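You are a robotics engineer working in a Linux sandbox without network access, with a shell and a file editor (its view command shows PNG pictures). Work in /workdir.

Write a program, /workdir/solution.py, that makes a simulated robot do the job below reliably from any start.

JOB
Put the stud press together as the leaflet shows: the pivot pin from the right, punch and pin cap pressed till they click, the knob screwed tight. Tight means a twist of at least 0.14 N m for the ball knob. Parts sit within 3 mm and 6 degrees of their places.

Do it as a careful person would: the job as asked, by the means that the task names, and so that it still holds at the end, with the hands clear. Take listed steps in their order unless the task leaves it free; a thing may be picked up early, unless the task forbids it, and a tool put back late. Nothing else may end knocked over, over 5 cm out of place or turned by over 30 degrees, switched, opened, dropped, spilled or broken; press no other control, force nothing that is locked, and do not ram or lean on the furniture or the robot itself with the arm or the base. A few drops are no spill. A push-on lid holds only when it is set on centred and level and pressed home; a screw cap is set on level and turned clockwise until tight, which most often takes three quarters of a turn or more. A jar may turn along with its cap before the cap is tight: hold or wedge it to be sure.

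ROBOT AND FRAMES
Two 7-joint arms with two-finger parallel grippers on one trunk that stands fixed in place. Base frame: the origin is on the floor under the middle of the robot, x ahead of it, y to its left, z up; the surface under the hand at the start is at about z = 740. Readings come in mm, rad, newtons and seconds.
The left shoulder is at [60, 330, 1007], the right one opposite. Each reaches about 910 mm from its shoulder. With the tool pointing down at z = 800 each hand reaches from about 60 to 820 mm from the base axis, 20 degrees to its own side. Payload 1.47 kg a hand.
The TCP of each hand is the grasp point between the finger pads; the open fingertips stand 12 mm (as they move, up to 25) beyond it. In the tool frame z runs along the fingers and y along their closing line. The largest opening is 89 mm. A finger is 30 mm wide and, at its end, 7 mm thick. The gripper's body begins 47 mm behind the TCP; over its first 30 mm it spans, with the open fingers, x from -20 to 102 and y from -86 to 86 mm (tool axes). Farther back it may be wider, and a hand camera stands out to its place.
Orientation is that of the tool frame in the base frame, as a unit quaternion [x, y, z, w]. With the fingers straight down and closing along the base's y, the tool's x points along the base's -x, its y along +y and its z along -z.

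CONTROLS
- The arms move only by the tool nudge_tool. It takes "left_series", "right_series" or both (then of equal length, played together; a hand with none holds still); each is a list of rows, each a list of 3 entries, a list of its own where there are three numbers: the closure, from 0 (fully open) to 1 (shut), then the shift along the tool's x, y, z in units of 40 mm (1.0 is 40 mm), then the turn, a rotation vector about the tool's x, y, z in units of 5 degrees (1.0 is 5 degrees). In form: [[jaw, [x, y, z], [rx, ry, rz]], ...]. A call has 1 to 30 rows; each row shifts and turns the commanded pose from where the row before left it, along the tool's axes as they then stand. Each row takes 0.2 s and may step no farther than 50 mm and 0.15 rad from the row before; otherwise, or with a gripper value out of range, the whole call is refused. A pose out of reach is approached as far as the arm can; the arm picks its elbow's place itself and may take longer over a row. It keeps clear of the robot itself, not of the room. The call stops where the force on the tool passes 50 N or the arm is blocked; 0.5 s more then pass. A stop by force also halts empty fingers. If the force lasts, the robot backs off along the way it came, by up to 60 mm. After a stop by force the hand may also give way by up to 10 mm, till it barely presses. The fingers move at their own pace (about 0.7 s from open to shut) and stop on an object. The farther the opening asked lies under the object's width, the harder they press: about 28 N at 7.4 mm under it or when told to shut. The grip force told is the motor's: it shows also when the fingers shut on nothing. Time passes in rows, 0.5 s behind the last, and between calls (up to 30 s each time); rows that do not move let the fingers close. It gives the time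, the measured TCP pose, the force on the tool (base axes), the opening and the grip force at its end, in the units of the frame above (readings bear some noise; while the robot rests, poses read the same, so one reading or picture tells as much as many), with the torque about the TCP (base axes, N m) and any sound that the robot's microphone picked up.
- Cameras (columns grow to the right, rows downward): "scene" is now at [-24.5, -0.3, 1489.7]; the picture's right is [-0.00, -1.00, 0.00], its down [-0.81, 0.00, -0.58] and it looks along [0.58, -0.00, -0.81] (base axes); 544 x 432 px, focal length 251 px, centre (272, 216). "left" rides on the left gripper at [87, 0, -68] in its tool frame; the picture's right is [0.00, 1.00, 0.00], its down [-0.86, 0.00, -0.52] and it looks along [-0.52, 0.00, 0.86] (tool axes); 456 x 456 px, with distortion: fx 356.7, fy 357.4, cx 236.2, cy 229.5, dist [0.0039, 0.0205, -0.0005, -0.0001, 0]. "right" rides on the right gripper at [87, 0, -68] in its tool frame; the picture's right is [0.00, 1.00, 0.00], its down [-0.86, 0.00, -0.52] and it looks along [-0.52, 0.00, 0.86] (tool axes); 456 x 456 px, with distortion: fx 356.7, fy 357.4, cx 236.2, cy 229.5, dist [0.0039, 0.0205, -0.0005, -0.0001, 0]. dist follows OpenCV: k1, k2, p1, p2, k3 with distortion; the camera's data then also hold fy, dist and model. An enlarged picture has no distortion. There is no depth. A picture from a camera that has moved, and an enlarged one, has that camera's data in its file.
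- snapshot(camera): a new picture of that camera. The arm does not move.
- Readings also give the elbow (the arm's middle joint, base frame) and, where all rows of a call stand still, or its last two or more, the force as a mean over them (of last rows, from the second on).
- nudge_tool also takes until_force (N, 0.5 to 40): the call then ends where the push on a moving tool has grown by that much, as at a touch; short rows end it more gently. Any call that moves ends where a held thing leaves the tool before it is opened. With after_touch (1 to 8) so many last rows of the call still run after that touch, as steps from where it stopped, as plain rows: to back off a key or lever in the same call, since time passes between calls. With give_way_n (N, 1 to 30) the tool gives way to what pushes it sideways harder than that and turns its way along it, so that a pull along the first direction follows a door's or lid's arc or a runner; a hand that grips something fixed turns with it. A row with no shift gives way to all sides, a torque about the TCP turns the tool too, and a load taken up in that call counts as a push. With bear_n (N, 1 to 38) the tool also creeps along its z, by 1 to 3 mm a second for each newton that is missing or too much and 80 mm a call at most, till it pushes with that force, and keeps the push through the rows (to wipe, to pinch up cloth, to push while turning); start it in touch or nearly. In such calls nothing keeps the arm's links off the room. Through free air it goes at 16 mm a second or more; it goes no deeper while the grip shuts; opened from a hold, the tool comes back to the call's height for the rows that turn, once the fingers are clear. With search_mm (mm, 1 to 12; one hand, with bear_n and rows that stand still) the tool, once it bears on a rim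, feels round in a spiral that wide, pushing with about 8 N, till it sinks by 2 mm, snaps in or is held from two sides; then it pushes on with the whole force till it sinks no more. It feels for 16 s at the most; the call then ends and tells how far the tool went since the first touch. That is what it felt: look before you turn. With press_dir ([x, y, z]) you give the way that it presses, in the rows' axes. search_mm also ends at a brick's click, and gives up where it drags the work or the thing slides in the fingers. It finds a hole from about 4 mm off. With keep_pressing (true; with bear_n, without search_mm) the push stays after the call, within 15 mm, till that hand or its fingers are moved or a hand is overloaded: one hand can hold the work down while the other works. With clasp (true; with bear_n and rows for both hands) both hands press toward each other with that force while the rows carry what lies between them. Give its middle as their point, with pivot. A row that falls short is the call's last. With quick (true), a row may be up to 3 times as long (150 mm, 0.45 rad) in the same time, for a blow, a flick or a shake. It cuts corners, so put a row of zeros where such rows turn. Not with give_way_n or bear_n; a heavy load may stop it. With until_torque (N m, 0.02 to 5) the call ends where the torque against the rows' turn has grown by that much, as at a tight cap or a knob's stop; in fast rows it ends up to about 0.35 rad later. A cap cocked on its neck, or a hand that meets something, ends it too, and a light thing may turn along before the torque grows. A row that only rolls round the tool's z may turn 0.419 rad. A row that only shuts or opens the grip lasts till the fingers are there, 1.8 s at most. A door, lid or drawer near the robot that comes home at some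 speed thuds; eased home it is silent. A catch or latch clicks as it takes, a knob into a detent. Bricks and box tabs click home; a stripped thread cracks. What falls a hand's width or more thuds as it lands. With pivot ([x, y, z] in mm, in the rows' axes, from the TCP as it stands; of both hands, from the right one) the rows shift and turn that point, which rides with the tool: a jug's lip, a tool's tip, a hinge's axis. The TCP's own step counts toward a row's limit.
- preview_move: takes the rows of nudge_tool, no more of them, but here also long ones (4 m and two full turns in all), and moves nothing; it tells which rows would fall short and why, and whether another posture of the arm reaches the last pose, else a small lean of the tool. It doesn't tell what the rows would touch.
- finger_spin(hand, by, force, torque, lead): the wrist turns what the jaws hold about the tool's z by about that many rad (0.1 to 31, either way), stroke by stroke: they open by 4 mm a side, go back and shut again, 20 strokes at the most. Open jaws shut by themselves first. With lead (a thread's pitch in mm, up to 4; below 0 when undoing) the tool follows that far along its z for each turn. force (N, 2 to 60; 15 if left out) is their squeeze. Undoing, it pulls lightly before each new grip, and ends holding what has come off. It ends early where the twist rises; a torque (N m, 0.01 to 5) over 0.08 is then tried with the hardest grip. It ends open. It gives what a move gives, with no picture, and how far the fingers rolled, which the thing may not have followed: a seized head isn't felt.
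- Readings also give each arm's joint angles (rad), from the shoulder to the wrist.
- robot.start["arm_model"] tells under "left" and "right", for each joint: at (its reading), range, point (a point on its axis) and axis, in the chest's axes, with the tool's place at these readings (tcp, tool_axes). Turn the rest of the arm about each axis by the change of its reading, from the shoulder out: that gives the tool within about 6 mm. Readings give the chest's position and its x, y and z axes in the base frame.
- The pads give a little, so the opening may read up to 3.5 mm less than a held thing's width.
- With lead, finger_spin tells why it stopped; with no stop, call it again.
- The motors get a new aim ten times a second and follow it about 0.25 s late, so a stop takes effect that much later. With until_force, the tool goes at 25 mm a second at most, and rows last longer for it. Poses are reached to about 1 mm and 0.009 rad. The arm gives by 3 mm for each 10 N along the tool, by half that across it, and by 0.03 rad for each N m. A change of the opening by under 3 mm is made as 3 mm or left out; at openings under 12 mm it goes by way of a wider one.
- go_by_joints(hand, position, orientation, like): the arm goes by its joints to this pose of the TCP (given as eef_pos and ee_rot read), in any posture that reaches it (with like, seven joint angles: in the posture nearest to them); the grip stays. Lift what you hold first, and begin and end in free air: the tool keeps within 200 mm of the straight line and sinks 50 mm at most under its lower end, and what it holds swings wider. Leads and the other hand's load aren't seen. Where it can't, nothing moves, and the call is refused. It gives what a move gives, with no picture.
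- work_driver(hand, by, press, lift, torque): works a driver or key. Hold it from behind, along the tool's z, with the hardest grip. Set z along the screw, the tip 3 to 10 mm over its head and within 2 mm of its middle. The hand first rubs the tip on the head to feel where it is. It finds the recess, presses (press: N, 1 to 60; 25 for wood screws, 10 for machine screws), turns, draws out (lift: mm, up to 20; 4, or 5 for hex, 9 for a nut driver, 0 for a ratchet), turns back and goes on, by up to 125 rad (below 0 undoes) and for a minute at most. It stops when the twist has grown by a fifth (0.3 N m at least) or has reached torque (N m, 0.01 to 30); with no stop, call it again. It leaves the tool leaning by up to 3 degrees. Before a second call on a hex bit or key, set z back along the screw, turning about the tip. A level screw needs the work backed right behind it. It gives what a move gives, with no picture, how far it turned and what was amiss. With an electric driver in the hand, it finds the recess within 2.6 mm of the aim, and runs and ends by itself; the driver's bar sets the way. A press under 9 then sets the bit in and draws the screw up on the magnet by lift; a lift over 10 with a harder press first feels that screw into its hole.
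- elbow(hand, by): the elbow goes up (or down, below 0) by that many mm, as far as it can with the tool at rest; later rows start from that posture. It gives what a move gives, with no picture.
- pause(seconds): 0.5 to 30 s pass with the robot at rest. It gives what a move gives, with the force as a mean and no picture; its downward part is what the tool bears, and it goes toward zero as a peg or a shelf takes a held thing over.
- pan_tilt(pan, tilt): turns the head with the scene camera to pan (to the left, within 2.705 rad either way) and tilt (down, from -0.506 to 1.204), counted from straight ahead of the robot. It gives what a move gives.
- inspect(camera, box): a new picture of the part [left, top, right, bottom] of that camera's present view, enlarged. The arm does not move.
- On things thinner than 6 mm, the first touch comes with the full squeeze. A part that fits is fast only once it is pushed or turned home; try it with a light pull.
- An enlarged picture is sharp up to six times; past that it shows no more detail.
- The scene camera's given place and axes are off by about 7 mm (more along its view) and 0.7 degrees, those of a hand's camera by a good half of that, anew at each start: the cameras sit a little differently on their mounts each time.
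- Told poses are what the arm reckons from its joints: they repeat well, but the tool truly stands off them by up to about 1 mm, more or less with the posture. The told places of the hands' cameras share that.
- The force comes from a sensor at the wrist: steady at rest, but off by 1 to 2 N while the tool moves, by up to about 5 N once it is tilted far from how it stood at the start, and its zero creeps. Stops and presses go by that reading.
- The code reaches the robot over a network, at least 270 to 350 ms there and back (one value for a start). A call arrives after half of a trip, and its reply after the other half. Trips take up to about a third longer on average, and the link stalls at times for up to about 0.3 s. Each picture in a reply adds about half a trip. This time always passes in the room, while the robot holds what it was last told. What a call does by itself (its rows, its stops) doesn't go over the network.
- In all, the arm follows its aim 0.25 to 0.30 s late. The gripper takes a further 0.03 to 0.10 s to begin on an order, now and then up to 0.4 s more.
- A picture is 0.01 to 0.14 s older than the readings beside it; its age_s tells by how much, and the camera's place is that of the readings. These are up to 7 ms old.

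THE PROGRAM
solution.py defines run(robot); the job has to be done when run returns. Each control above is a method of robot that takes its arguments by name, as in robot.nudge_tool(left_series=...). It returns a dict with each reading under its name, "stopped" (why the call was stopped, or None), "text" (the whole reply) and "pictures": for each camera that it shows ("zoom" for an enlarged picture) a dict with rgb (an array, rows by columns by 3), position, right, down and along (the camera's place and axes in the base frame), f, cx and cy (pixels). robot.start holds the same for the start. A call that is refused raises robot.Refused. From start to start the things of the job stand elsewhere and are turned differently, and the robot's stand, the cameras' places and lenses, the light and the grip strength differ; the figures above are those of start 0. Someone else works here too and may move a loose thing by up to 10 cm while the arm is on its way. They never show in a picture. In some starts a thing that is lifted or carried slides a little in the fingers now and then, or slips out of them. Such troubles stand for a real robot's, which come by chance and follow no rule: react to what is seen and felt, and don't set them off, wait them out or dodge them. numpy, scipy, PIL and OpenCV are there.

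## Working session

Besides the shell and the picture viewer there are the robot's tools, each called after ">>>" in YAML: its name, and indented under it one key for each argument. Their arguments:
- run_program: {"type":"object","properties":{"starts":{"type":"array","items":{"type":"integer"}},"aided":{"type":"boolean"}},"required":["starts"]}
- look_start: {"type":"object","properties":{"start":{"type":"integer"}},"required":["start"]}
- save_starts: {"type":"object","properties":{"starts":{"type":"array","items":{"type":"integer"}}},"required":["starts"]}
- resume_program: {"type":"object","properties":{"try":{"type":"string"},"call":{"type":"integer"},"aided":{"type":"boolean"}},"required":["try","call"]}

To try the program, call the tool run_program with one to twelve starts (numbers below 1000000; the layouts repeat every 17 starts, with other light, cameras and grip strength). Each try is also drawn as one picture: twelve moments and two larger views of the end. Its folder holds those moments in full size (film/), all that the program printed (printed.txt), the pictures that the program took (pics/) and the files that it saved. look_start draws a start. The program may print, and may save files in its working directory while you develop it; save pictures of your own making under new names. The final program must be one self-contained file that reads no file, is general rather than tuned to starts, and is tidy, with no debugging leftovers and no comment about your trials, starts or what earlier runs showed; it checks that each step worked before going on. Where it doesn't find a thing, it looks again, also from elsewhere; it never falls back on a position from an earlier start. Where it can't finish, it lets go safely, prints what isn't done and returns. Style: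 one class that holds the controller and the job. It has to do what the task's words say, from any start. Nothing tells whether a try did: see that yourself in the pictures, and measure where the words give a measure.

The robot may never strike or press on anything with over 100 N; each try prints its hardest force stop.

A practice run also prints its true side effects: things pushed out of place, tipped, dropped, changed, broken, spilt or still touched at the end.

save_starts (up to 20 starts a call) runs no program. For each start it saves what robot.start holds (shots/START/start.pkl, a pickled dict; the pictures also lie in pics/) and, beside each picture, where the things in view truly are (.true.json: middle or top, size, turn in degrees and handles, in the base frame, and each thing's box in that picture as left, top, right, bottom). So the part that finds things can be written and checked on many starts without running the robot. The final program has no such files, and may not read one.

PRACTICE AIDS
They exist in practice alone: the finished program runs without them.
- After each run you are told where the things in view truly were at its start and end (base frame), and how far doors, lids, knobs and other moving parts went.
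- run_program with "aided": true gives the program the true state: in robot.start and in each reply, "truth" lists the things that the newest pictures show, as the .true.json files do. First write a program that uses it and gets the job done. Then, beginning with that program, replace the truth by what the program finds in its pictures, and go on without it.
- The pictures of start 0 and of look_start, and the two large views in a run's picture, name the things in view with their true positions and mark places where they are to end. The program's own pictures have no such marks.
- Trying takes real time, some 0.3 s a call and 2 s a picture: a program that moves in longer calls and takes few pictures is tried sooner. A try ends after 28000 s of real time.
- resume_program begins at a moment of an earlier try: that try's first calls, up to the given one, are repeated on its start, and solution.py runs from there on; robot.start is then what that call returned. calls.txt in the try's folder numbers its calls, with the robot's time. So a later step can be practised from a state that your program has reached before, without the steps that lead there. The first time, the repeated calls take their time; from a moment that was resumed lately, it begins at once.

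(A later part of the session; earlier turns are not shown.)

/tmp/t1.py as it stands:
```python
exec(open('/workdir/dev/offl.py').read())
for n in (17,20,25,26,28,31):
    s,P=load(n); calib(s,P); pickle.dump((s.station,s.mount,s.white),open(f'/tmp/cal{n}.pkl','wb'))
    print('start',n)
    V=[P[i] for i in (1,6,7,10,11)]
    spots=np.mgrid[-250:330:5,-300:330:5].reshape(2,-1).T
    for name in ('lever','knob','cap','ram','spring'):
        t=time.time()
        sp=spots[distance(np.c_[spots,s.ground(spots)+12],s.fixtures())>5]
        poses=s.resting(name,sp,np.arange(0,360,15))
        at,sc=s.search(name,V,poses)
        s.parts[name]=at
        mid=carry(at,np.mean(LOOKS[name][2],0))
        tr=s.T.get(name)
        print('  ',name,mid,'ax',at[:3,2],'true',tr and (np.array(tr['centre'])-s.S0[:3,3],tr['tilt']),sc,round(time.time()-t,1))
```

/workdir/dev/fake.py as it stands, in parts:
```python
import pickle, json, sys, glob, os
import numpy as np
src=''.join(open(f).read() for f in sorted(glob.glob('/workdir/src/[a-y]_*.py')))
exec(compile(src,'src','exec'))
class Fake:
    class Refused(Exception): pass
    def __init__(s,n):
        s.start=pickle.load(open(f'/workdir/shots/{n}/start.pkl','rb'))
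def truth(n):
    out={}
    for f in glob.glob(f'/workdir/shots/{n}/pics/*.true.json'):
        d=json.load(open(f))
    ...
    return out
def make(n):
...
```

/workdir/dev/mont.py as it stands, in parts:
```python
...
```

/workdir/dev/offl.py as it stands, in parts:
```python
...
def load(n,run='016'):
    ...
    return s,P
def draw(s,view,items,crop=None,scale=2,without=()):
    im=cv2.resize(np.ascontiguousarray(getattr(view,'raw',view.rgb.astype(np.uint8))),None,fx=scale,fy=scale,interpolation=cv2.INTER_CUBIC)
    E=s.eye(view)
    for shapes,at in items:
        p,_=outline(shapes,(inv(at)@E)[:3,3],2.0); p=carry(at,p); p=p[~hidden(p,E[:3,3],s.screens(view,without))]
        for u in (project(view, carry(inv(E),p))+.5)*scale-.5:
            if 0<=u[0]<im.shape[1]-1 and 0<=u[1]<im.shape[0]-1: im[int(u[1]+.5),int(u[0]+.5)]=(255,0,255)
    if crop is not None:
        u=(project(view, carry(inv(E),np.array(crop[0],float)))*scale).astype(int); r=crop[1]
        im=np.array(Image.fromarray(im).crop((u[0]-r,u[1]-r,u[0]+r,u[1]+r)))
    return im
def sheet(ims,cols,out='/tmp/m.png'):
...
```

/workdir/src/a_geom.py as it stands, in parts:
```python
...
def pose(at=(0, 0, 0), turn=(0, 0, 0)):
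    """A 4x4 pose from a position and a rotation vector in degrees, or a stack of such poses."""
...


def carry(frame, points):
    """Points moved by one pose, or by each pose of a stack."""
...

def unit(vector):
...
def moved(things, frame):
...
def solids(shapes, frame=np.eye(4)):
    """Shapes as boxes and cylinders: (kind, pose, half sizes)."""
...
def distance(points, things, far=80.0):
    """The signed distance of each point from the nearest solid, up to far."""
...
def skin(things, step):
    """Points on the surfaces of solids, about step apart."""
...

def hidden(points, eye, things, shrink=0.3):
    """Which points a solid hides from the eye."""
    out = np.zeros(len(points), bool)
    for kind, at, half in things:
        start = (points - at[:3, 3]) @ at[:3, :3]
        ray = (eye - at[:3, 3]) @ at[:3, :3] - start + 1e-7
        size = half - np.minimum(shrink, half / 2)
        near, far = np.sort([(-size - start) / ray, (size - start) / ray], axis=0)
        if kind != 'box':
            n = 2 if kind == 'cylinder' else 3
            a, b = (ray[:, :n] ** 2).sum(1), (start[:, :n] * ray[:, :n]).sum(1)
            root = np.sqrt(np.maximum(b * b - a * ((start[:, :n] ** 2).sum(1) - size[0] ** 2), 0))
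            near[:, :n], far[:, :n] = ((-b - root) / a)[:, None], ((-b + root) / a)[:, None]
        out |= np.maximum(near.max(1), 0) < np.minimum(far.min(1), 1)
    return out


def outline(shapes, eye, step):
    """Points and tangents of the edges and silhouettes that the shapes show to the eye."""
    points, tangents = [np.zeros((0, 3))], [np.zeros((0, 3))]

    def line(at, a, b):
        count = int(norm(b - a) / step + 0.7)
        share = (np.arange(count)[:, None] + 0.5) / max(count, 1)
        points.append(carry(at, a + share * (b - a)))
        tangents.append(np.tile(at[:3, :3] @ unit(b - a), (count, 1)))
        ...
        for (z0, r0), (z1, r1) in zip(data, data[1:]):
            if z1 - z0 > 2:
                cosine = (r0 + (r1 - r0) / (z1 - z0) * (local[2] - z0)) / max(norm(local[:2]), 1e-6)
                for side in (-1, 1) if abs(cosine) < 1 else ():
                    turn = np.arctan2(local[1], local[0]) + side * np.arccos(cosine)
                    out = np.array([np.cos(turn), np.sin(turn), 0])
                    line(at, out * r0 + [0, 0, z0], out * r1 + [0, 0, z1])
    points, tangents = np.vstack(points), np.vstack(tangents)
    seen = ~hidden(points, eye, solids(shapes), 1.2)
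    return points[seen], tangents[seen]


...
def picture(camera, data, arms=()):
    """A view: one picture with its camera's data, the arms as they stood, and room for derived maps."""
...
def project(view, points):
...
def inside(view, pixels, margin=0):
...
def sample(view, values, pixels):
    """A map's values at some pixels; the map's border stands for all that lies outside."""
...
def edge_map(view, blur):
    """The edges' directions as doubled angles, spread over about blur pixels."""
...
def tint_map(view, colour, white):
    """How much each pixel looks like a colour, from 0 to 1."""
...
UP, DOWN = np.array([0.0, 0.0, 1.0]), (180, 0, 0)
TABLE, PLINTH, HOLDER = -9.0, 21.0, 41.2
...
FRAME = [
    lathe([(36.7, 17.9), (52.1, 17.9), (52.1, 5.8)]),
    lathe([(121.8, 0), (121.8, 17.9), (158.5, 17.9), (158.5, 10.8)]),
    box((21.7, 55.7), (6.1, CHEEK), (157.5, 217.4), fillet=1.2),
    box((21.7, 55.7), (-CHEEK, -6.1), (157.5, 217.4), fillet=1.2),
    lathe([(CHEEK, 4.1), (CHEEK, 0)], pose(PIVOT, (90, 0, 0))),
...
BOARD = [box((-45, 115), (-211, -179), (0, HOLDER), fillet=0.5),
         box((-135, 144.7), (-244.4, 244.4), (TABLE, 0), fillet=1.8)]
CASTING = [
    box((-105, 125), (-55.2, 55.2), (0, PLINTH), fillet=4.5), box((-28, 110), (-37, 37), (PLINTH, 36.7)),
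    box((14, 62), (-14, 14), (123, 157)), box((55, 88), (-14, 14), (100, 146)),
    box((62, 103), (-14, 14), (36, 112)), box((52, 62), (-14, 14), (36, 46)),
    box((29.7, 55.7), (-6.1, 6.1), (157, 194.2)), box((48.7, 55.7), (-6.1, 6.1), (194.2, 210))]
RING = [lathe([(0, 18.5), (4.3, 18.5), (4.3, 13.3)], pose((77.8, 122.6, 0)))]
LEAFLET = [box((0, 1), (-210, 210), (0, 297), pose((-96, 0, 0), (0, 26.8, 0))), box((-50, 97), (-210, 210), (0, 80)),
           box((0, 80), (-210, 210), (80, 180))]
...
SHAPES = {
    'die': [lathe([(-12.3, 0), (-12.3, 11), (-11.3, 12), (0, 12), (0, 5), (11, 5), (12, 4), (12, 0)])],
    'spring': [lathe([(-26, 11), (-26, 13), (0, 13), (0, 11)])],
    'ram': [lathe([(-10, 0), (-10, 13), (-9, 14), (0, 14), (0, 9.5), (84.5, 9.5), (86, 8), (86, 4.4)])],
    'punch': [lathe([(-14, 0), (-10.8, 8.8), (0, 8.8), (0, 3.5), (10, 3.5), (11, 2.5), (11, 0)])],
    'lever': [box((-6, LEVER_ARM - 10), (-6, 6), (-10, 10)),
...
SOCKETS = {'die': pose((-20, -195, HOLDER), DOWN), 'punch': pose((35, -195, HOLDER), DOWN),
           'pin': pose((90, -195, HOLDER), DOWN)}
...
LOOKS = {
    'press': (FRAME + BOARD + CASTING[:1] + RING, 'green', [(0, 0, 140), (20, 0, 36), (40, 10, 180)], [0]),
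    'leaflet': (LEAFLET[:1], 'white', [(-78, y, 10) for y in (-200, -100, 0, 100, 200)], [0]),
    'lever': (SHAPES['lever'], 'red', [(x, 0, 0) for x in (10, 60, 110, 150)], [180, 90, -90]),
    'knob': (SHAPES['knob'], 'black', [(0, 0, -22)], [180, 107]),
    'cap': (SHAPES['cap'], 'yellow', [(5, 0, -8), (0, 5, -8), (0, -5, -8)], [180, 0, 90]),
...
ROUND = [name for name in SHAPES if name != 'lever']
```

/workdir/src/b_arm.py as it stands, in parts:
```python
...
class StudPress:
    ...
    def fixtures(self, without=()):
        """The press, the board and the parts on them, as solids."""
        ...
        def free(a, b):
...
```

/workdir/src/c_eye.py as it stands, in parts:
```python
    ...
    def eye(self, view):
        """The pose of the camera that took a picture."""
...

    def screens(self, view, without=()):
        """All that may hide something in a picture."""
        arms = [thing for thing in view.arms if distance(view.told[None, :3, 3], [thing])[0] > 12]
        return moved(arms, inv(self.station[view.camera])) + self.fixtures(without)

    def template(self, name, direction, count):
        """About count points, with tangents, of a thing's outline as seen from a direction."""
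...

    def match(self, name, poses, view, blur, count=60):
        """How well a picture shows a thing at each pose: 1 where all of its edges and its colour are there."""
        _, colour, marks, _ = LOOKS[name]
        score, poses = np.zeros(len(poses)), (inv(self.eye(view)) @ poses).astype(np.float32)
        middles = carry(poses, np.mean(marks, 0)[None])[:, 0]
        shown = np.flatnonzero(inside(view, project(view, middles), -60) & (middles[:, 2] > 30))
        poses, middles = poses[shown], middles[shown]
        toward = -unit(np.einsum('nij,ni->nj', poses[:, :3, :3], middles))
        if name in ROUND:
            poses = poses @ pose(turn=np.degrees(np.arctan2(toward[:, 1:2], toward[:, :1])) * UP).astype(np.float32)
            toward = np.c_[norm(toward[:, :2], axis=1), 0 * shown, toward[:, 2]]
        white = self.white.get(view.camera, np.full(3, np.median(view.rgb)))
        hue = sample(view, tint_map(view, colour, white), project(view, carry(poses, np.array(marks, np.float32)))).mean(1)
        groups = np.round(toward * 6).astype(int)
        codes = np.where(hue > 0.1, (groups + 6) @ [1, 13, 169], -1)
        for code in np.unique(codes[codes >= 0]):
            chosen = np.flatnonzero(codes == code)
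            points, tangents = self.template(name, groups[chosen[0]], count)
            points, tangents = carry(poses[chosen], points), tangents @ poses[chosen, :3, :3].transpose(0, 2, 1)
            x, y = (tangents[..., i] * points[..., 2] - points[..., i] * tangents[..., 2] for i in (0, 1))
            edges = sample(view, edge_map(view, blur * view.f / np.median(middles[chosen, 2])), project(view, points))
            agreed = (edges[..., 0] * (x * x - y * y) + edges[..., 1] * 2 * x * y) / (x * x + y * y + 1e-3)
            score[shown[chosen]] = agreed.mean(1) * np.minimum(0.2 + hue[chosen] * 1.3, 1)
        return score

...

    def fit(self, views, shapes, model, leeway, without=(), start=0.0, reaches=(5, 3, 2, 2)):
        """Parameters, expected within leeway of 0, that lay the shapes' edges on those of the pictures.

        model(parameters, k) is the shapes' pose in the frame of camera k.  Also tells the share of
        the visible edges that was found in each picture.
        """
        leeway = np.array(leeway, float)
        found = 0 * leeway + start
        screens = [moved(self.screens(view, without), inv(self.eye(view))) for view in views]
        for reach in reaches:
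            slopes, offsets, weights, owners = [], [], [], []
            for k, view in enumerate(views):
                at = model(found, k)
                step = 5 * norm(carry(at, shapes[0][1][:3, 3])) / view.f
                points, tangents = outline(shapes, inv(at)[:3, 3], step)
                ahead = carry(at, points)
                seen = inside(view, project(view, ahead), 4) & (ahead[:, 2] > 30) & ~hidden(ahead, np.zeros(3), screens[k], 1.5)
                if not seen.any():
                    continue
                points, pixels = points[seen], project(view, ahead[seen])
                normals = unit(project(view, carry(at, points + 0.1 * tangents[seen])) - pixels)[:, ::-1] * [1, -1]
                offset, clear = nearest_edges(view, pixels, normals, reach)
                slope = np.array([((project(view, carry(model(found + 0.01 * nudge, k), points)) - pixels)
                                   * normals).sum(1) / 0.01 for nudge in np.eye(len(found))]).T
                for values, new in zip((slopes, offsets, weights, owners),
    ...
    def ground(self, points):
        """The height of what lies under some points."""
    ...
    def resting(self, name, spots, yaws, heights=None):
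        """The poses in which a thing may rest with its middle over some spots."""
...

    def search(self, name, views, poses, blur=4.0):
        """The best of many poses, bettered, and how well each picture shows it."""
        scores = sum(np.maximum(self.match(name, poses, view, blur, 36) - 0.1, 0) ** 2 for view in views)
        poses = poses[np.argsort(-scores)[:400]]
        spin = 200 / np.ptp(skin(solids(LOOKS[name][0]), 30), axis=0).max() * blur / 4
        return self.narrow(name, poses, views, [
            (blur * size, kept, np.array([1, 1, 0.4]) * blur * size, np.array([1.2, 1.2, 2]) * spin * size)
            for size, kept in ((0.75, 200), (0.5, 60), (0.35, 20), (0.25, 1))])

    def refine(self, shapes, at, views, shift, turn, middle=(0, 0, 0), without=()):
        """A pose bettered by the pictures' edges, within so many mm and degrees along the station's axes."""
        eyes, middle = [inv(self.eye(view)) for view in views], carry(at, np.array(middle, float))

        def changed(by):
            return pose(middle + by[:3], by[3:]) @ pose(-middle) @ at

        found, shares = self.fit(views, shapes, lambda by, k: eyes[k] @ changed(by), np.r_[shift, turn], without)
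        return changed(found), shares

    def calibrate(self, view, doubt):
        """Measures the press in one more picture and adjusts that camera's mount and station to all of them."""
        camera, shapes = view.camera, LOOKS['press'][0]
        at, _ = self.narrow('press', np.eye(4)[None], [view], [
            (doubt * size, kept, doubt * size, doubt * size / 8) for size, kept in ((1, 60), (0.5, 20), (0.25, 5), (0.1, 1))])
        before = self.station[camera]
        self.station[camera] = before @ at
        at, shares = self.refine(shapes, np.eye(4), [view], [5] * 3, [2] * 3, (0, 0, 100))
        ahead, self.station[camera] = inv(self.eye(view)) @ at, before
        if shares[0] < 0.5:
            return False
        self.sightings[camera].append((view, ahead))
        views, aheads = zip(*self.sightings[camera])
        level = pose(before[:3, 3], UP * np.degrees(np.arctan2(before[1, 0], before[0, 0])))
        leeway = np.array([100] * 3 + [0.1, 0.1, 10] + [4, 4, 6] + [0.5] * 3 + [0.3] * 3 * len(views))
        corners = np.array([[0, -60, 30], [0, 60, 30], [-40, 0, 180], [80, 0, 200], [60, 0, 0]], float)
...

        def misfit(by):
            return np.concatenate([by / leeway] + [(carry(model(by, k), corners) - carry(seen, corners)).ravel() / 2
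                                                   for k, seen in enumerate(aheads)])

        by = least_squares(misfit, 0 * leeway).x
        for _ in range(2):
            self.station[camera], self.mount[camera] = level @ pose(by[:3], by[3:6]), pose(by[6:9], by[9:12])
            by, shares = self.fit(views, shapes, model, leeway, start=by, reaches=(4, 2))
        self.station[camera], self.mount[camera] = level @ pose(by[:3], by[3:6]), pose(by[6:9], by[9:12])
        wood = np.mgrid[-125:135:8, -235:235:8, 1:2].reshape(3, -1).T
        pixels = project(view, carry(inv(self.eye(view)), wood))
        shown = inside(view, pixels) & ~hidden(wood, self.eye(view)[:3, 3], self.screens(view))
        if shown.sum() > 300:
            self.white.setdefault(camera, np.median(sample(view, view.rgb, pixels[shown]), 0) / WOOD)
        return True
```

```bash
cd /workdir && python3 - <<'EOF'
p='src/a_geom.py'; s=open(p).read()
a=s.index('def hidden('); b=s.index('def outline(')
s=s[:a]+'''def cover(points, eye, things, shrink=0.3):
    """The share of the way from each point to the eye at which it leaves the last solid; 0 if it is free."""
    out = np.zeros(len(points))
    for kind, at, half in things:
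        start = (points - at[:3, 3]) @ at[:3, :3]
        ray = (eye - at[:3, 3]) @ at[:3, :3] - start + 1e-7
        size = half - np.minimum(shrink, half / 2)
        low, high = (-size - start) / ray, (size - start) / ray
        near, far = np.minimum(low, high), np.maximum(low, high)
        if kind != 'box':
            n = 2 if kind == 'cylinder' else 3
            a, b = (ray[:, :n] ** 2).sum(1), (start[:, :n] * ray[:, :n]).sum(1)
            root = np.sqrt(np.maximum(b * b - a * ((start[:, :n] ** 2).sum(1) - size[0] ** 2), 0))
            near[:, :n], far[:, :n] = ((-b - root) / a)[:, None], ((-b + root) / a)[:, None]
        far = np.minimum(far.min(1), 1)
        out = np.maximum(out, far * (near.max(1) < far))
    return out


'''+s[b:]
s=s.replace("seen = ~hidden(points, eye, solids(shapes), 1.2)","seen = cover(points, eye, solids(shapes), 1.2) == 0")
open(p,'w').write(s)
p='src/c_eye.py'; s=open(p).read()
s=s.replace("& ~hidden(ahead, np.zeros(3), screens[k], 1.5)","& (cover(ahead, np.zeros(3), screens[k], 1.5) == 0)")
s=s.replace("& ~hidden(wood, self.eye(view)[:3, 3], self.screens(view))","& (cover(wood, self.eye(view)[:3, 3], self.screens(view)) == 0)")
a=s.index('    def match('); b=s.index('    def fit(')
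s=s[:a]+'''    def depth_map(self, view, name):
        """How far each pixel sees before something other than this thing gets in the way."""
        if name not in view.maps:
            rays = np.mgrid[2:view.size[1]:4, 2:view.size[0]:4][::-1].transpose(1, 2, 0)
            rays = np.dstack([(rays - view.centre) / view.f, np.ones(rays.shape[:2])])
            things = moved(self.screens(view, name), inv(self.eye(view)))
            depth = 2000 * (1 - cover(2000 * rays.reshape(-1, 3), np.zeros(3), things).reshape(rays.shape[:2]))
            depth[[0, -1]] = depth[:, [0, -1]] = -100
            view.maps[name] = cv2.resize(depth.astype(np.float32) + 4, view.size, interpolation=cv2.INTER_NEAREST)
        return view.maps[name]

    def match(self, name, poses, view, blur, count=60):
        """A picture's evidence for a thing at each pose: below 0 where it should show there and doesn't."""
        _, colour, marks, _ = LOOKS[name]
        depth, poses = self.depth_map(view, name), (inv(self.eye(view)) @ poses).astype(np.float32)
        marks = carry(poses, np.array(marks, np.float32))
        middles, pixels = marks.mean(1), project(view, marks)
        score = -0.15 * (sample(view, depth, pixels) > marks[..., 2]).mean(1)
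        white = self.white.get(view.camera, np.full(3, np.median(view.rgb)))
        hue = sample(view, tint_map(view, colour, white), pixels).mean(1)
        shown = np.flatnonzero(inside(view, project(view, middles), -60) & (middles[:, 2] > 30) & (hue > 0.1))
        poses, middles, hue = poses[shown], middles[shown], np.minimum(0.2 + 1.3 * hue[shown, None], 1)
        toward = -unit(np.einsum('nij,ni->nj', poses[:, :3, :3], middles))
        if name in ROUND:
            poses = poses @ pose(turn=np.degrees(np.arctan2(toward[:, 1:2], toward[:, :1])) * UP).astype(np.float32)
            toward = np.c_[norm(toward[:, :2], axis=1), 0 * shown, toward[:, 2]]
        groups = np.round(toward * 6).astype(int)
        codes = (groups + 6) @ [1, 13, 169]
        for code in np.unique(codes):
            chosen = np.flatnonzero(codes == code)
            points, tangents = self.template(name, groups[chosen[0]], count)
            points, tangents = carry(poses[chosen], points), tangents @ poses[chosen, :3, :3].transpose(0, 2, 1)
            x, y = (tangents[..., i] * points[..., 2] - points[..., i] * tangents[..., 2] for i in (0, 1))
            pixels = project(view, points)
            edges = sample(view, edge_map(view, blur * view.f / np.median(middles[chosen, 2])), pixels)
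            agreed = (edges[..., 0] * (x * x - y * y) + edges[..., 1] * 2 * x * y) / (x * x + y * y + 1e-3)
            seen = sample(view, depth, pixels) > points[..., 2]
            score[shown[chosen]] = ((agreed * hue[chosen] - 0.15) * seen).mean(1)
        return score

    def narrow(self, name, poses, views, stages):
        """Jitters and selects poses in stages of (blur, kept, shift, turn); the best one and its evidence."""
        middle = np.mean(LOOKS[name][2], 0)
        for blur, kept, shift, turn in stages:
            poses = np.repeat(poses, max(1, 4000 // len(poses)), axis=0)
            jitter = self.rng.normal(size=(2, len(poses), 3)) * self.rng.uniform(0, 1.3, (len(poses), 1))
            middles = carry(poses, middle[None])[:, 0]
            poses = pose(middles + jitter[0] * shift, jitter[1] * turn) @ pose(-middles) @ poses
            scores = np.array([self.match(name, poses, view, blur) for view in views]).T
            best = np.argsort(-scores.sum(1))[:kept]
            poses, scores = poses[best], scores[best]
        return poses[0], scores[0]

'''+s[b:]
s=s.replace("scores = sum(np.maximum(self.match(name, poses, view, blur, 36) - 0.1, 0) ** 2 for view in views)","scores = sum(self.match(name, poses, view, blur, 36) for view in views)")
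s=s.replace('''    def screens(self, view, without=()):
        """All that may hide something in a picture."""
        arms = [thing for thing in view.arms if distance(view.told[None, :3, 3], [thing])[0] > 12]
        return moved(arms, inv(self.station[view.camera])) + self.fixtures(without)
''','''    def screens(self, view, name):
        """All that may hide a thing in a picture."""
        arms = [thing for thing in view.arms if distance(view.told[None, :3, 3], [thing])[0] > 12]
        arms = moved(arms, inv(self.station[view.camera]))
        if name in SHAPES:
            return arms + self.fixtures([name]) + solids(self.leaflet[:1])
        return arms + [solid for part, at in self.parts.items() for solid in solids(SHAPES[part], at)]
''')
s=s.replace("def fit(self, views, shapes, model, leeway, without=(), start=0.0,","def fit(self, name, views, model, leeway, start=0.0,")
s=s.replace("leeway = np.array(leeway, float)\n        found","shapes, leeway = LOOKS[name][0], np.array(leeway, float)\n        found")
s=s.replace("self.screens(view, without)","self.screens(view, name)")
s=s.replace("def refine(self, shapes, at, views, shift, turn, middle=(0, 0, 0), without=()):","def refine(self, name, at, views, shift, turn):")
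s=s.replace("carry(at, np.array(middle, float))","carry(at, np.mean(LOOKS[name][2], 0))")
s=s.replace("self.fit(views, shapes, lambda by, k: eyes[k] @ changed(by), np.r_[shift, turn], without)","self.fit(name, views, lambda by, k: eyes[k] @ changed(by), np.r_[shift, turn])")
s=s.replace("camera, shapes = view.camera, LOOKS['press'][0]","camera = view.camera")
s=s.replace("self.refine(shapes, np.eye(4), [view], [5] * 3, [2] * 3, (0, 0, 100))","self.refine('press', np.eye(4), [view], [5] * 3, [2] * 3)")
s=s.replace("self.fit(views, shapes, model, leeway,","self.fit('press', views, model, leeway,")
s=s.replace("self.screens(view)) == 0)","self.screens(view, 'knob')) == 0)")
open(p,'w').write(s)
p='src/a_geom.py'; s=open(p).read()
s=s.replace("'press': (FRAME + BOARD + CASTING[:1] + RING,","'press': (FRAME + BOARD + CASTING[:1] + RING,")
open(p,'w').write(s)
p='dev/offl.py'; s=open(p).read()
s=s.replace("def draw(s,view,items,crop=None,scale=2,without=()):","def draw(s,view,items,crop=None,scale=2,name='press'):").replace("p=p[~hidden(p,E[:3,3],s.screens(view,without))]","p=p[cover(p,E[:3,3],s.screens(view,name))==0]")
open(p,'w').write(s)
EOF
grep -n "hidden" src/*.py dev/offl.py; sed -i 's/^    V=\[P/    at,sc=s.search("leaflet",P[:1],s.resting("leaflet",np.mgrid[200:520:14,-400:480:14].reshape(2,-1).T,np.arange(-40,41,4)),10); print("  leaflet",at[:3,3],sc); s.leaflet=moved(LEAFLET,pose((at[0,3],at[1,3],TABLE),UP*np.degrees(np.arctan2(at[1,0],at[0,0]))))\n    V=[P/' /tmp/t1.py; python3 /tmp/t1.py
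```

```text
start 17
  leaflet [363.51 293.39  -2.34] [0.44]
   lever [   7.04 -114.8     9.92] ax [-0.    0.01 -1.  ] true (array([   7., -115.,   16.]), 0) [0.4  0.42 0.37 0.31 0.  ] 6.0
   knob [-66.81  93.92  22.21] ax [-0.03  0.01 -1.  ] true (array([-67.,  94.,  19.]), 0) [0.42 0.1  0.26 0.51 0.45] 2.0
   cap [ -5.05 177.74   8.84] ax [ 0.11  0.01 -0.99] true (array([ -7., 177.,   7.]), 0) [ 0.41 -0.   -0.    0.57  0.41] 2.1
   ram [ 45.82 150.61  47.4 ] ax [-0.    0.01  1.  ] true (array([ 46., 151.,  48.]), 0) [0.31 0.   0.   0.24 0.31] 13.7
   spring [169.7  100.21   3.98] ax [-0.06  1.   -0.04] true (array([170., 101.,   3.]), 90) [0.12 0.   0.08 0.11 0.22] 4.7
start 20
  leaflet [354.35 295.11  -3.16] [0.43]
   lever [ -45.82 -147.45   11.5 ] ax [ 0.   -0.02 -1.  ] true (array([ -45., -147.,   16.]), 0) [ 0.31  0.42  0.32  0.   -0.  ] 5.4
   knob [12.74 95.58 22.83] ax [ 0.09  0.07 -0.99] true (array([13., 96., 19.]), 0) [0.39 0.24 0.   0.5  0.5 ] 2.2
   cap [-38.4  150.91   8.75] ax [ 0.05  0.02 -1.  ] true (array([-40., 150.,   7.]), 0) [ 0.39 -0.    0.03  0.59  0.48] 2.2
   ram [203.78 240.64   0.84] ax [ 0.99  0.11 -0.08] true (array([203., 236.,   3.]), 93) [ 0.1  -0.   -0.    0.17 -0.  ] 15.3
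   spring [-122.48  139.58   14.36] ax [-0.05 -0.06 -1.  ] true (array([-123.,  141.,   13.]), 0) [0.11 0.   0.13 0.29 0.25] 4.4
start 25
  leaflet [316.37 271.99  -5.2 ] [0.42]
   lever [ -68.34 -135.49   12.97] ax [0.16 0.99 0.03] true (array([ -75., -130.,   16.]), 0) [ 0.18  0.21  0.24 -0.   -0.01] 5.9
   knob [-106.55  148.28   22.25] ax [-0.03 -0.01 -1.  ] true (array([-107.,  148.,   19.]), 0) [ 0.42 -0.    0.1   0.44  0.47] 2.6
   cap [ 15.66 235.84   8.52] ax [-0.03 -0.07 -1.  ] true (array([ 14., 236.,   7.]), 0) [ 0.41 -0.   -0.    0.52  0.46] 2.3
   ram [-186.66   49.36    2.52] ax [-0.99 -0.11 -0.07] true (array([-187.,   50.,    2.]), 93) [0.12 0.19 0.15 0.02 0.2 ] 14.9
   spring [114.68 101.98  11.87] ax [-0.06  0.02 -1.  ] true (array([114., 102.,  13.]), 0) [ 0.23 -0.    0.02  0.18  0.21] 4.7
start 26
  leaflet [346.3  291.52 -15.12] [0.42]
   lever [   7.91 -114.93    9.5 ] ax [-0.   -0.01 -1.  ] true (array([   7., -115.,   16.]), 0) [ 0.42  0.41  0.42  0.31 -0.  ] 6.1
   knob [-124.12   98.68   21.7 ] ax [ 0.08 -0.02 -1.  ] true (array([-124.,   99.,   19.]), 0) [0.42 0.11 0.31 0.52 0.33] 2.5
   cap [-45.72 158.49   7.93] ax [ 0.03 -0.   -1.  ] true (array([-47., 158.,   7.]), 0) [ 0.35 -0.   -0.    0.59  0.36] 2.2
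   ram [ -38.02 -168.72   10.  ] ax [-0.01 -1.   -0.03] true (array([192., 140.,  33.]), 48) [ 0.09  0.2   0.18 -0.01 -0.  ] 15.3
   spring [-111.3   184.52   13.48] ax [-0.07  0.03 -1.  ] true (array([-111.,  185.,   13.]), 0) [ 0.15 -0.    0.    0.26  0.09] 4.4
start 28
  leaflet [356.93 255.61  -5.27] [0.44]
   lever [   6.89 -114.7    10.31] ax [-0.01 -0.   -1.  ] true (array([   6., -115.,   16.]), 0) [ 0.37  0.47  0.34  0.28 -0.  ] 6.2
   knob [-127.6   154.05   21.71] ax [-0.06 -0.02 -1.  ] true (array([-128.,  154.,   19.]), 0) [ 0.34 -0.    0.12  0.49  0.38] 2.3
   cap [-20.   236.9    8.48] ax [ 0.15  0.01 -0.99] true (array([-22., 237.,   7.]), 0) [ 0.42 -0.   -0.    0.54  0.46] 2.2
   ram [206.02  73.58   2.3 ] ax [ 1.   -0.03 -0.05] true (array([205.,  73.,   3.]), 93) [0.32 0.   0.13 0.21 0.06] 13.9
   spring [-72.94 146.8   13.89] ax [ 0.05  0.09 -0.99] true (array([-74., 147.,  13.]), 0) [0.22 0.   0.06 0.27 0.13] 5.1
start 31
  leaflet [300.91 260.94  -4.27] [0.43]
   lever [   6.72 -114.92   10.64] ax [-0.01 -0.01 -1.  ] true (array([   7., -115.,   16.]), 0) [ 0.37  0.42  0.34  0.19 -0.01] 6.7
   knob [-61.14 131.92  22.8 ] ax [ 0.03 -0.01 -1.  ] true (array([-61., 132.,  19.]), 0) [ 0.4  -0.    0.17  0.54  0.51] 2.6
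   cap [-166.16  167.15   -1.52] ax [-0.06  0.01  1.  ] true (array([-168.,  167.,   -2.]), 180) [ 0.43 -0.    0.06  0.46  0.44] 2.5
   ram [159.83  -9.71  39.45] ax [-0.   -0.01  1.  ] true (array([160., -10.,  39.]), 0) [-0.    0.18  0.3   0.2   0.23] 14.7
   spring [12.12 94.86 13.27] ax [-0.05 -0.02 -1.  ] true (array([12., 95., 13.]), 0) [ 0.22  0.17 -0.    0.09  0.21] 4.3
```

```bash
cd /workdir && python3 - <<'EOF'
p='src/c_eye.py'; s=open(p).read()
a=s.index('    def depth_map('); b=s.index('    def match(')
s=s[:a]+'''    def depth_map(self, view, name):
        """How far each pixel may look for a thing: up to other things, and not at all on their edges."""
        if name not in view.maps:
            rays = np.mgrid[2:view.size[1]:4, 2:view.size[0]:4][::-1].transpose(1, 2, 0)
            rays = np.dstack([(rays - view.centre) / view.f, np.ones(rays.shape[:2])])
            eye = self.eye(view)
            things = moved(self.screens(view, name), inv(eye))
            depth = 2000 * (1 - cover(2000 * rays.reshape(-1, 3), np.zeros(3), things).reshape(rays.shape[:2]))
            depth[[0, -1]] = depth[:, [0, -1]] = -100
            depth = cv2.resize(depth.astype(np.float32) + 4, view.size, interpolation=cv2.INTER_NEAREST)
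            if name in SHAPES:
                known = sum((moved(SHAPES[part], at) for part, at in self.parts.items() if part != name), LOOKS['press'][0])
                points = carry(inv(eye), outline(known, eye[:3, 3], 1.5)[0])
                points = points[sample(view, depth, project(view, points)) > points[:, 2] - 4]
                for pixel, away in zip(project(view, points), points[:, 2]):
                    cv2.circle(depth, np.round(pixel).astype(int), int(1.5 + 1.5 * view.f / max(away, 60)), -100, -1)
            view.maps[name] = depth
        return view.maps[name]

'''+s[b:]
a=s.index('    def search('); b=s.index('    def refine(')
s=s[:a]+'''    def search(self, name, views, poses, blur=4.0, rivals=8):
        """The best of many poses, bettered, and each picture's evidence for it."""
        scores = sum(self.match(name, poses, view, blur, 36) for view in views)
        poses, found = poses[np.argsort(-scores)[:4000]], []
        spin = 200 / np.ptp(skin(solids(LOOKS[name][0]), 30), axis=0).max() * blur / 4
        stages = [(blur * size, kept, np.array([1, 1, 0.4]) * blur * size, np.array([1.2, 1.2, 2]) * spin * size)
                  for size, kept in ((0.75, 60), (0.5, 25), (0.35, 10), (0.25, 1))]
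        while len(poses) and len(found) < rivals:
            middles = carry(poses, np.mean(LOOKS[name][2], 0)[None])[:, 0]
            axes = poses[:, :3, 2:3] if name in ROUND else poses[:, :3, :3]
            alike = (norm(middles - middles[0], axis=1) < 6 * blur) & ((axes * axes[0]).sum(1).min(1) > 0.8)
            found.append(self.narrow(name, poses[alike][:60], views, stages))
            poses = poses[~alike]
        return max(found, key=lambda pair: pair[1].sum())

'''+s[b:]
s=s.replace("max(1, 4000 // len(poses))","max(1, 1500 // len(poses))")
open(p,'w').write(s)
EOF
cat > /tmp/t1.py <<'EOF'
exec(open('/workdir/dev/offl.py').read())
for n in (17,20,25,26,28,31):
    s,P=load(n); s.station,s.mount,s.white=pickle.load(open(f'/tmp/cal{n}.pkl','rb')); s.parts=dict(SOCKETS)
    print('start',n)
    at,sc=s.search("leaflet",P[:1],s.resting("leaflet",np.mgrid[200:520:14,-400:480:14].reshape(2,-1).T,np.arange(-40,41,4)),10,3); s.leaflet=moved(LEAFLET,pose((at[0,3],at[1,3],TABLE),UP*np.degrees(np.arctan2(at[1,0],at[0,0]))))
    V=[P[i] for i in (1,6,7,10,11)]
    spots=np.mgrid[-250:330:6,-300:330:6].reshape(2,-1).T
    for name in ('lever','knob','cap','ram','spring'):
        t=time.time()
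        sp=spots[distance(np.c_[spots,s.ground(spots)+12],s.fixtures())>5]
        poses=s.resting(name,sp,np.arange(0,360,10))
        at,sc=s.search(name,V,poses)
        s.parts[name]=at
        mid=carry(at,np.mean(LOOKS[name][2],0))
        tr=s.T.get(name)
        if name in('lever','ram','spring'):
            print('  ',name,mid,'ax',at[:3,2],'true',tr and (np.array(tr['centre'])-s.S0[:3,3],tr['tilt']),sc,round(time.time()-t,1))
            sp2=sp[norm(sp-mid[:2],axis=1)>60]; at2,sc2=s.search(name,V,s.resting(name,sp2,np.arange(0,360,15))); print('       second',carry(at2,np.mean(LOOKS[name][2],0)),sc2)
EOF
python3 /tmp/t1.py
```

```text
start 17
   lever [   6.99 -115.07    9.81] ax [-0.    0.01 -1.  ] true (array([   7., -115.,   16.]), 0) [0.41 0.41 0.36 0.29 0.01] 7.5
       second [  62.41 -115.32   10.2 ] [ 0.12  0.12  0.16  0.19 -0.  ]
   ram [ 45.93 150.62  47.37] ax [-0.    0.01  1.  ] true (array([ 46., 151.,  48.]), 0) [0.32 0.   0.   0.25 0.3 ] 17.7
       second [312.5  203.64  32.46] [ 0.22  0.   -0.    0.   -0.  ]
   spring [168.68 100.16   3.39] ax [-0.06  1.   -0.04] true (array([170., 101.,   3.]), 90) [0.1  0.   0.12 0.12 0.22] 6.2
       second [ 67.03 126.18  12.33] [ 0.07 -0.02  0.    0.09  0.09]
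start 20
   lever [ -46.92 -147.71   11.21] ax [-0.   -0.01 -1.  ] true (array([ -45., -147.,   16.]), 0) [ 0.34  0.34  0.34  0.01 -0.  ] 8.0
       second [-103.9  -152.11   10.25] [ 0.12  0.1  -0.03 -0.   -0.  ]
   ram [204.45 235.58   1.32] ax [ 1.    0.   -0.04] true (array([203., 236.,   3.]), 93) [ 0.23  0.   -0.    0.16  0.11] 16.1
       second [231.82 185.35   5.26] [ 0.06 -0.   -0.    0.11  0.  ]
   spring [-122.49  139.62   14.21] ax [ 0.06 -0.1  -0.99] true (array([-123.,  141.,   13.]), 0) [0.09 0.   0.11 0.24 0.2 ] 5.7
       second [ 68.03 125.05  10.48] [0.07 0.02 0.04 0.13 0.14]
start 25
   lever [ -73.65 -130.1    10.58] ax [-0.01  0.03 -1.  ] true (array([ -75., -130.,   16.]), 0) [ 0.4   0.46  0.41 -0.    0.03] 7.2
       second [ -21.28 -142.1    11.06] [ 0.16  0.17  0.15 -0.   -0.  ]
   ram [-186.91   48.9     3.41] ax [-0.99 -0.11 -0.03] true (array([-187.,   50.,    2.]), 93) [0.1  0.2  0.14 0.03 0.26] 16.1
       second [184.24 140.36   1.05] [0.05 0.   0.   0.18 0.04]
   spring [114.95 102.32  12.51] ax [-0.01 -0.03 -1.  ] true (array([114., 102.,  13.]), 0) [ 0.19 -0.    0.03  0.14  0.22] 5.9
       second [-119.27 -151.24   11.9 ] [ 0.16  0.11  0.18  0.   -0.  ]
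start 26
   lever [   7.51 -114.78    9.72] ax [-0.01 -0.   -1.  ] true (array([   7., -115.,   16.]), 0) [0.42 0.39 0.43 0.3  0.  ] 7.9
       second [  59.77 -114.74   11.04] [ 0.17  0.15  0.15  0.17 -0.  ]
   ram [ 12.27 -83.39  11.7 ] ax [ 0.02 -1.   -0.06] true (array([192., 140.,  33.]), 48) [ 0.08  0.08  0.09 -0.01  0.  ] 17.0
       second [230.87 290.27   0.76] [ 0.07 -0.   -0.    0.17  0.  ]
   spring [-111.81  184.12   13.85] ax [-0.09  0.04 -0.99] true (array([-111.,  185.,   13.]), 0) [ 0.15 -0.    0.    0.26  0.1 ] 6.6
       second [205.29  96.84  -0.02] [0.17 0.   0.05 0.17 0.06]
start 28
   lever [   7.07 -114.97    9.67] ax [-0.02 -0.   -1.  ] true (array([   6., -115.,   16.]), 0) [0.37 0.47 0.35 0.28 0.  ] 8.0
       second [  58.77 -114.85    9.39] [ 0.13  0.14  0.15  0.16 -0.  ]
   ram [206.25  73.22   1.54] ax [ 1.   -0.03 -0.05] true (array([205.,  73.,   3.]), 93) [0.34 0.   0.11 0.2  0.08] 18.5
       second [-75.55 147.36  47.84] [ 0.   -0.    0.03  0.28  0.01]
   spring [-73.87 146.66  13.34] ax [ 0.12  0.01 -0.99] true (array([-74., 147.,  13.]), 0) [0.22 0.   0.05 0.21 0.18] 7.3
       second [ 68.42 127.16  12.31] [ 0.12 -0.01  0.01  0.11  0.11]
start 31
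   lever [   6.44 -114.75    9.91] ax [-0.02  0.01 -1.  ] true (array([   7., -115.,   16.]), 0) [ 0.36  0.41  0.36  0.17 -0.  ] 9.1
       second [  59.14 -114.75    9.49] [ 0.12  0.14  0.13  0.14 -0.  ]
   ram [159.9   -9.63  39.53] ax [-0.01 -0.01  1.  ] true (array([160., -10.,  39.]), 0) [-0.    0.16  0.29  0.2   0.22] 18.6
       second [ 12.27 -82.9   10.09] [-0.    0.09  0.09  0.02 -0.  ]
   spring [11.73 94.55 13.23] ax [-0.07 -0.02 -1.  ] true (array([12., 95., 13.]), 0) [ 0.22  0.14 -0.    0.08  0.23] 7.8
       second [ 67.03 126.79  12.8 ] [ 0.12 -0.01  0.01  0.06  0.11]
```

```bash
cd /workdir && cat > /tmp/t2.py <<'EOF'
exec(open('/workdir/dev/offl.py').read())
s,P=load(26); s.station,s.mount,s.white=pickle.load(open(f'/tmp/cal26.pkl','rb')); s.parts=dict(SOCKETS)
at,sc=s.search("leaflet",P[:1],s.resting("leaflet",np.mgrid[200:520:14,-400:480:14].reshape(2,-1).T,np.arange(-40,41,4)),10,3); print(at)
s.leaflet=moved(LEAFLET,pose((at[0,3],at[1,3],TABLE),UP*np.degrees(np.arctan2(at[1,0],at[0,0]))))
print(s.T['ram'],s.T.get('leaflet'),s.S0[:3,3])
V=[P[i] for i in (1,6,7,10,11)]
poses=s.resting('ram',np.array([[192.,140]]),np.arange(0,360,10))
sc=np.array([s.match('ram',poses,v,4) for v in V]).T; i=sc.sum(1).argmax(); print(sc[i],poses[i])
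lf=s.leaflet; s.leaflet=[]
for v in V: v.maps.pop('ram')
at,sc=s.search('ram',V,poses); print(at,sc)
ims=[draw(s,P[i],[(SHAPES['ram'],at),(lf[:1],np.eye(4))],((192,140,33),200),3) for i in (1,4,10)]
s,P=load(28); s.station,s.mount,s.white=pickle.load(open(f'/tmp/cal28.pkl','rb'))
ims+=[draw(s,P[i],[],((-74,147,13),200),6) for i in (4,10,11)]
sheet(ims,3)
EOF
python3 /tmp/t2.py; ls runs/015*/pics | head -40
```

```text
[[  0.99   0.13   0.06 320.22]
 [ -0.13   0.99  -0.01 284.29]
 [ -0.06  -0.     1.   -10.96]
 [  0.     0.     0.     1.  ]]
{'name': 'press ram', 'centre': [612.0, 200.0, 782.0], 'size': [28.0, 28.0, 96.0], 'yaw': 156.0, 'tilt': 48, 'foot_top_z': [736.0, 827.0]} {'name': 'stud press leaflet', 'centre': [737.0, 344.0, 873.0], 'size': [420.0, 193.0, 265.0], 'yaw': -99.0, 'tilt': 0, 'foot_top_z': [740.0, 1005.0]} [420.  60. 749.]
[ 0.07 -0.    0.    0.09  0.09] [[ -0.    -0.05  -1.   229.95]
 [ -1.     0.     0.   140.  ]
 [  0.     1.    -0.05   4.77]
 [  0.     0.     0.     1.  ]]
[[ -0.02  -0.7    0.71 164.81]
 [  1.    -0.01   0.03 138.29]
 [ -0.01   0.71   0.7    7.21]
 [  0.     0.     0.     1.  ]] [ 0.11  0.   -0.    0.17  0.05]
000_left.json
000_left.png
000_right.json
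000_right.png
000_scene.json
000_scene.png
020_zoom.json
020_zoom.png
021_scene.json
021_scene.png
023_zoom.json
023_zoom.png
024_scene.json
024_scene.png
027_zoom.json
027_zoom.png
028_scene.json
028_scene.png
046_zoom.json
046_zoom.png
047_scene.json
047_scene.png
049_zoom.json
049_zoom.png
050_scene.json
050_scene.png
053_zoom.json
053_zoom.png
054_scene.json
054_scene.png
090_zoom.json
090_zoom.png
091_scene.json
091_scene.png
096_zoom.json
096_zoom.png
097_scene.json
097_scene.png
099_zoom.json
099_zoom.png
```

View /tmp/m.png

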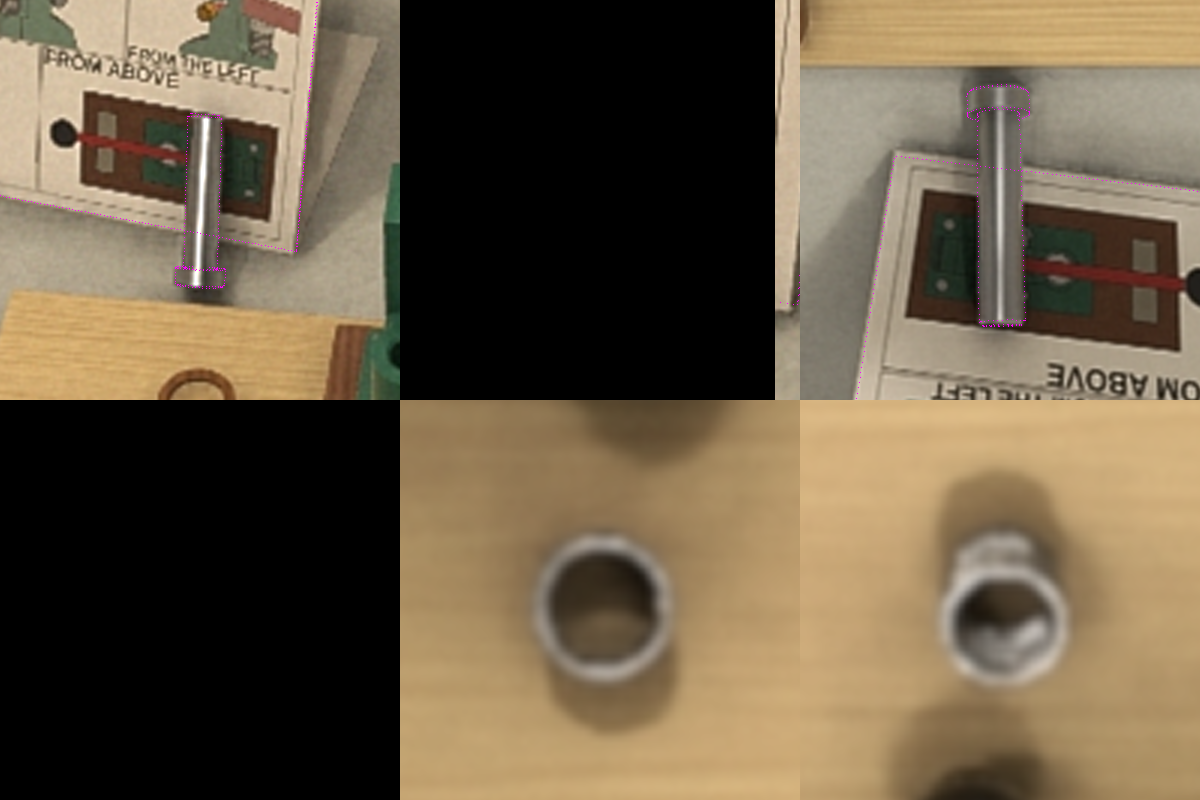

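```bash
cd /workdir && cat > /tmp/t2.py <<'EOF'
exec(open('/workdir/dev/offl.py').read())
s,P=load(26)
for i in range(6): print(P[i].told[:3,2].round(4),P[i].f,P[i].centre,P[i].size)
for i in (6,8): print(P[i].f,P[i].centre)
print(s.robot.start['pictures']['right'].keys(),{k:v for k,v in s.robot.start['pictures']['right'].items() if k!='rgb'})
EOF
python3 /tmp/t2.py; python3 dev/mont.py /tmp/m.png 3 1 runs/015*/pics/{046,049,053}_zoom.png
```

```text
[ 0.57  0.06 -0.82] 273.9 [271.5 215.5] [544 432]
[ 0.57  0.06 -0.82] 566.1 [272.5 181.4] [544 432]
[ 0.57  0.06 -0.82] 1013.6 [110.5  30.5] [544 432]
[ 0.57  0.06 -0.82] 1037.9 [489.4  63.9] [544 432]
[ 0.57  0.06 -0.82] 1171.5 [ 81.2 260.4] [544 432]
[ 0.57  0.06 -0.82] 1195.2 [459.1 291.9] [544 432]
358.5 [235.4 228.7]
472.6 [262.4 257.3]
dict_keys(['position', 'right', 'down', 'along', 'f', 'cx', 'cy', 'fy', 'dist', 'model', 'age_s', 'rgb']) {'position': array([ 289.7, -120.7, 1153.2]), 'right': array([0., 1., 0.]), 'down': array([ 0.85, -0.  ,  0.52]), 'along': array([ 0.52, -0.  , -0.85]), 'f': 356.7, 'cx': 236.2, 'cy': 229.5, 'fy': 357.4, 'dist': array([ 0.  ,  0.02, -0.  , -0.  ,  0.  ]), 'model': 'radial', 'age_s': 0.029}
```

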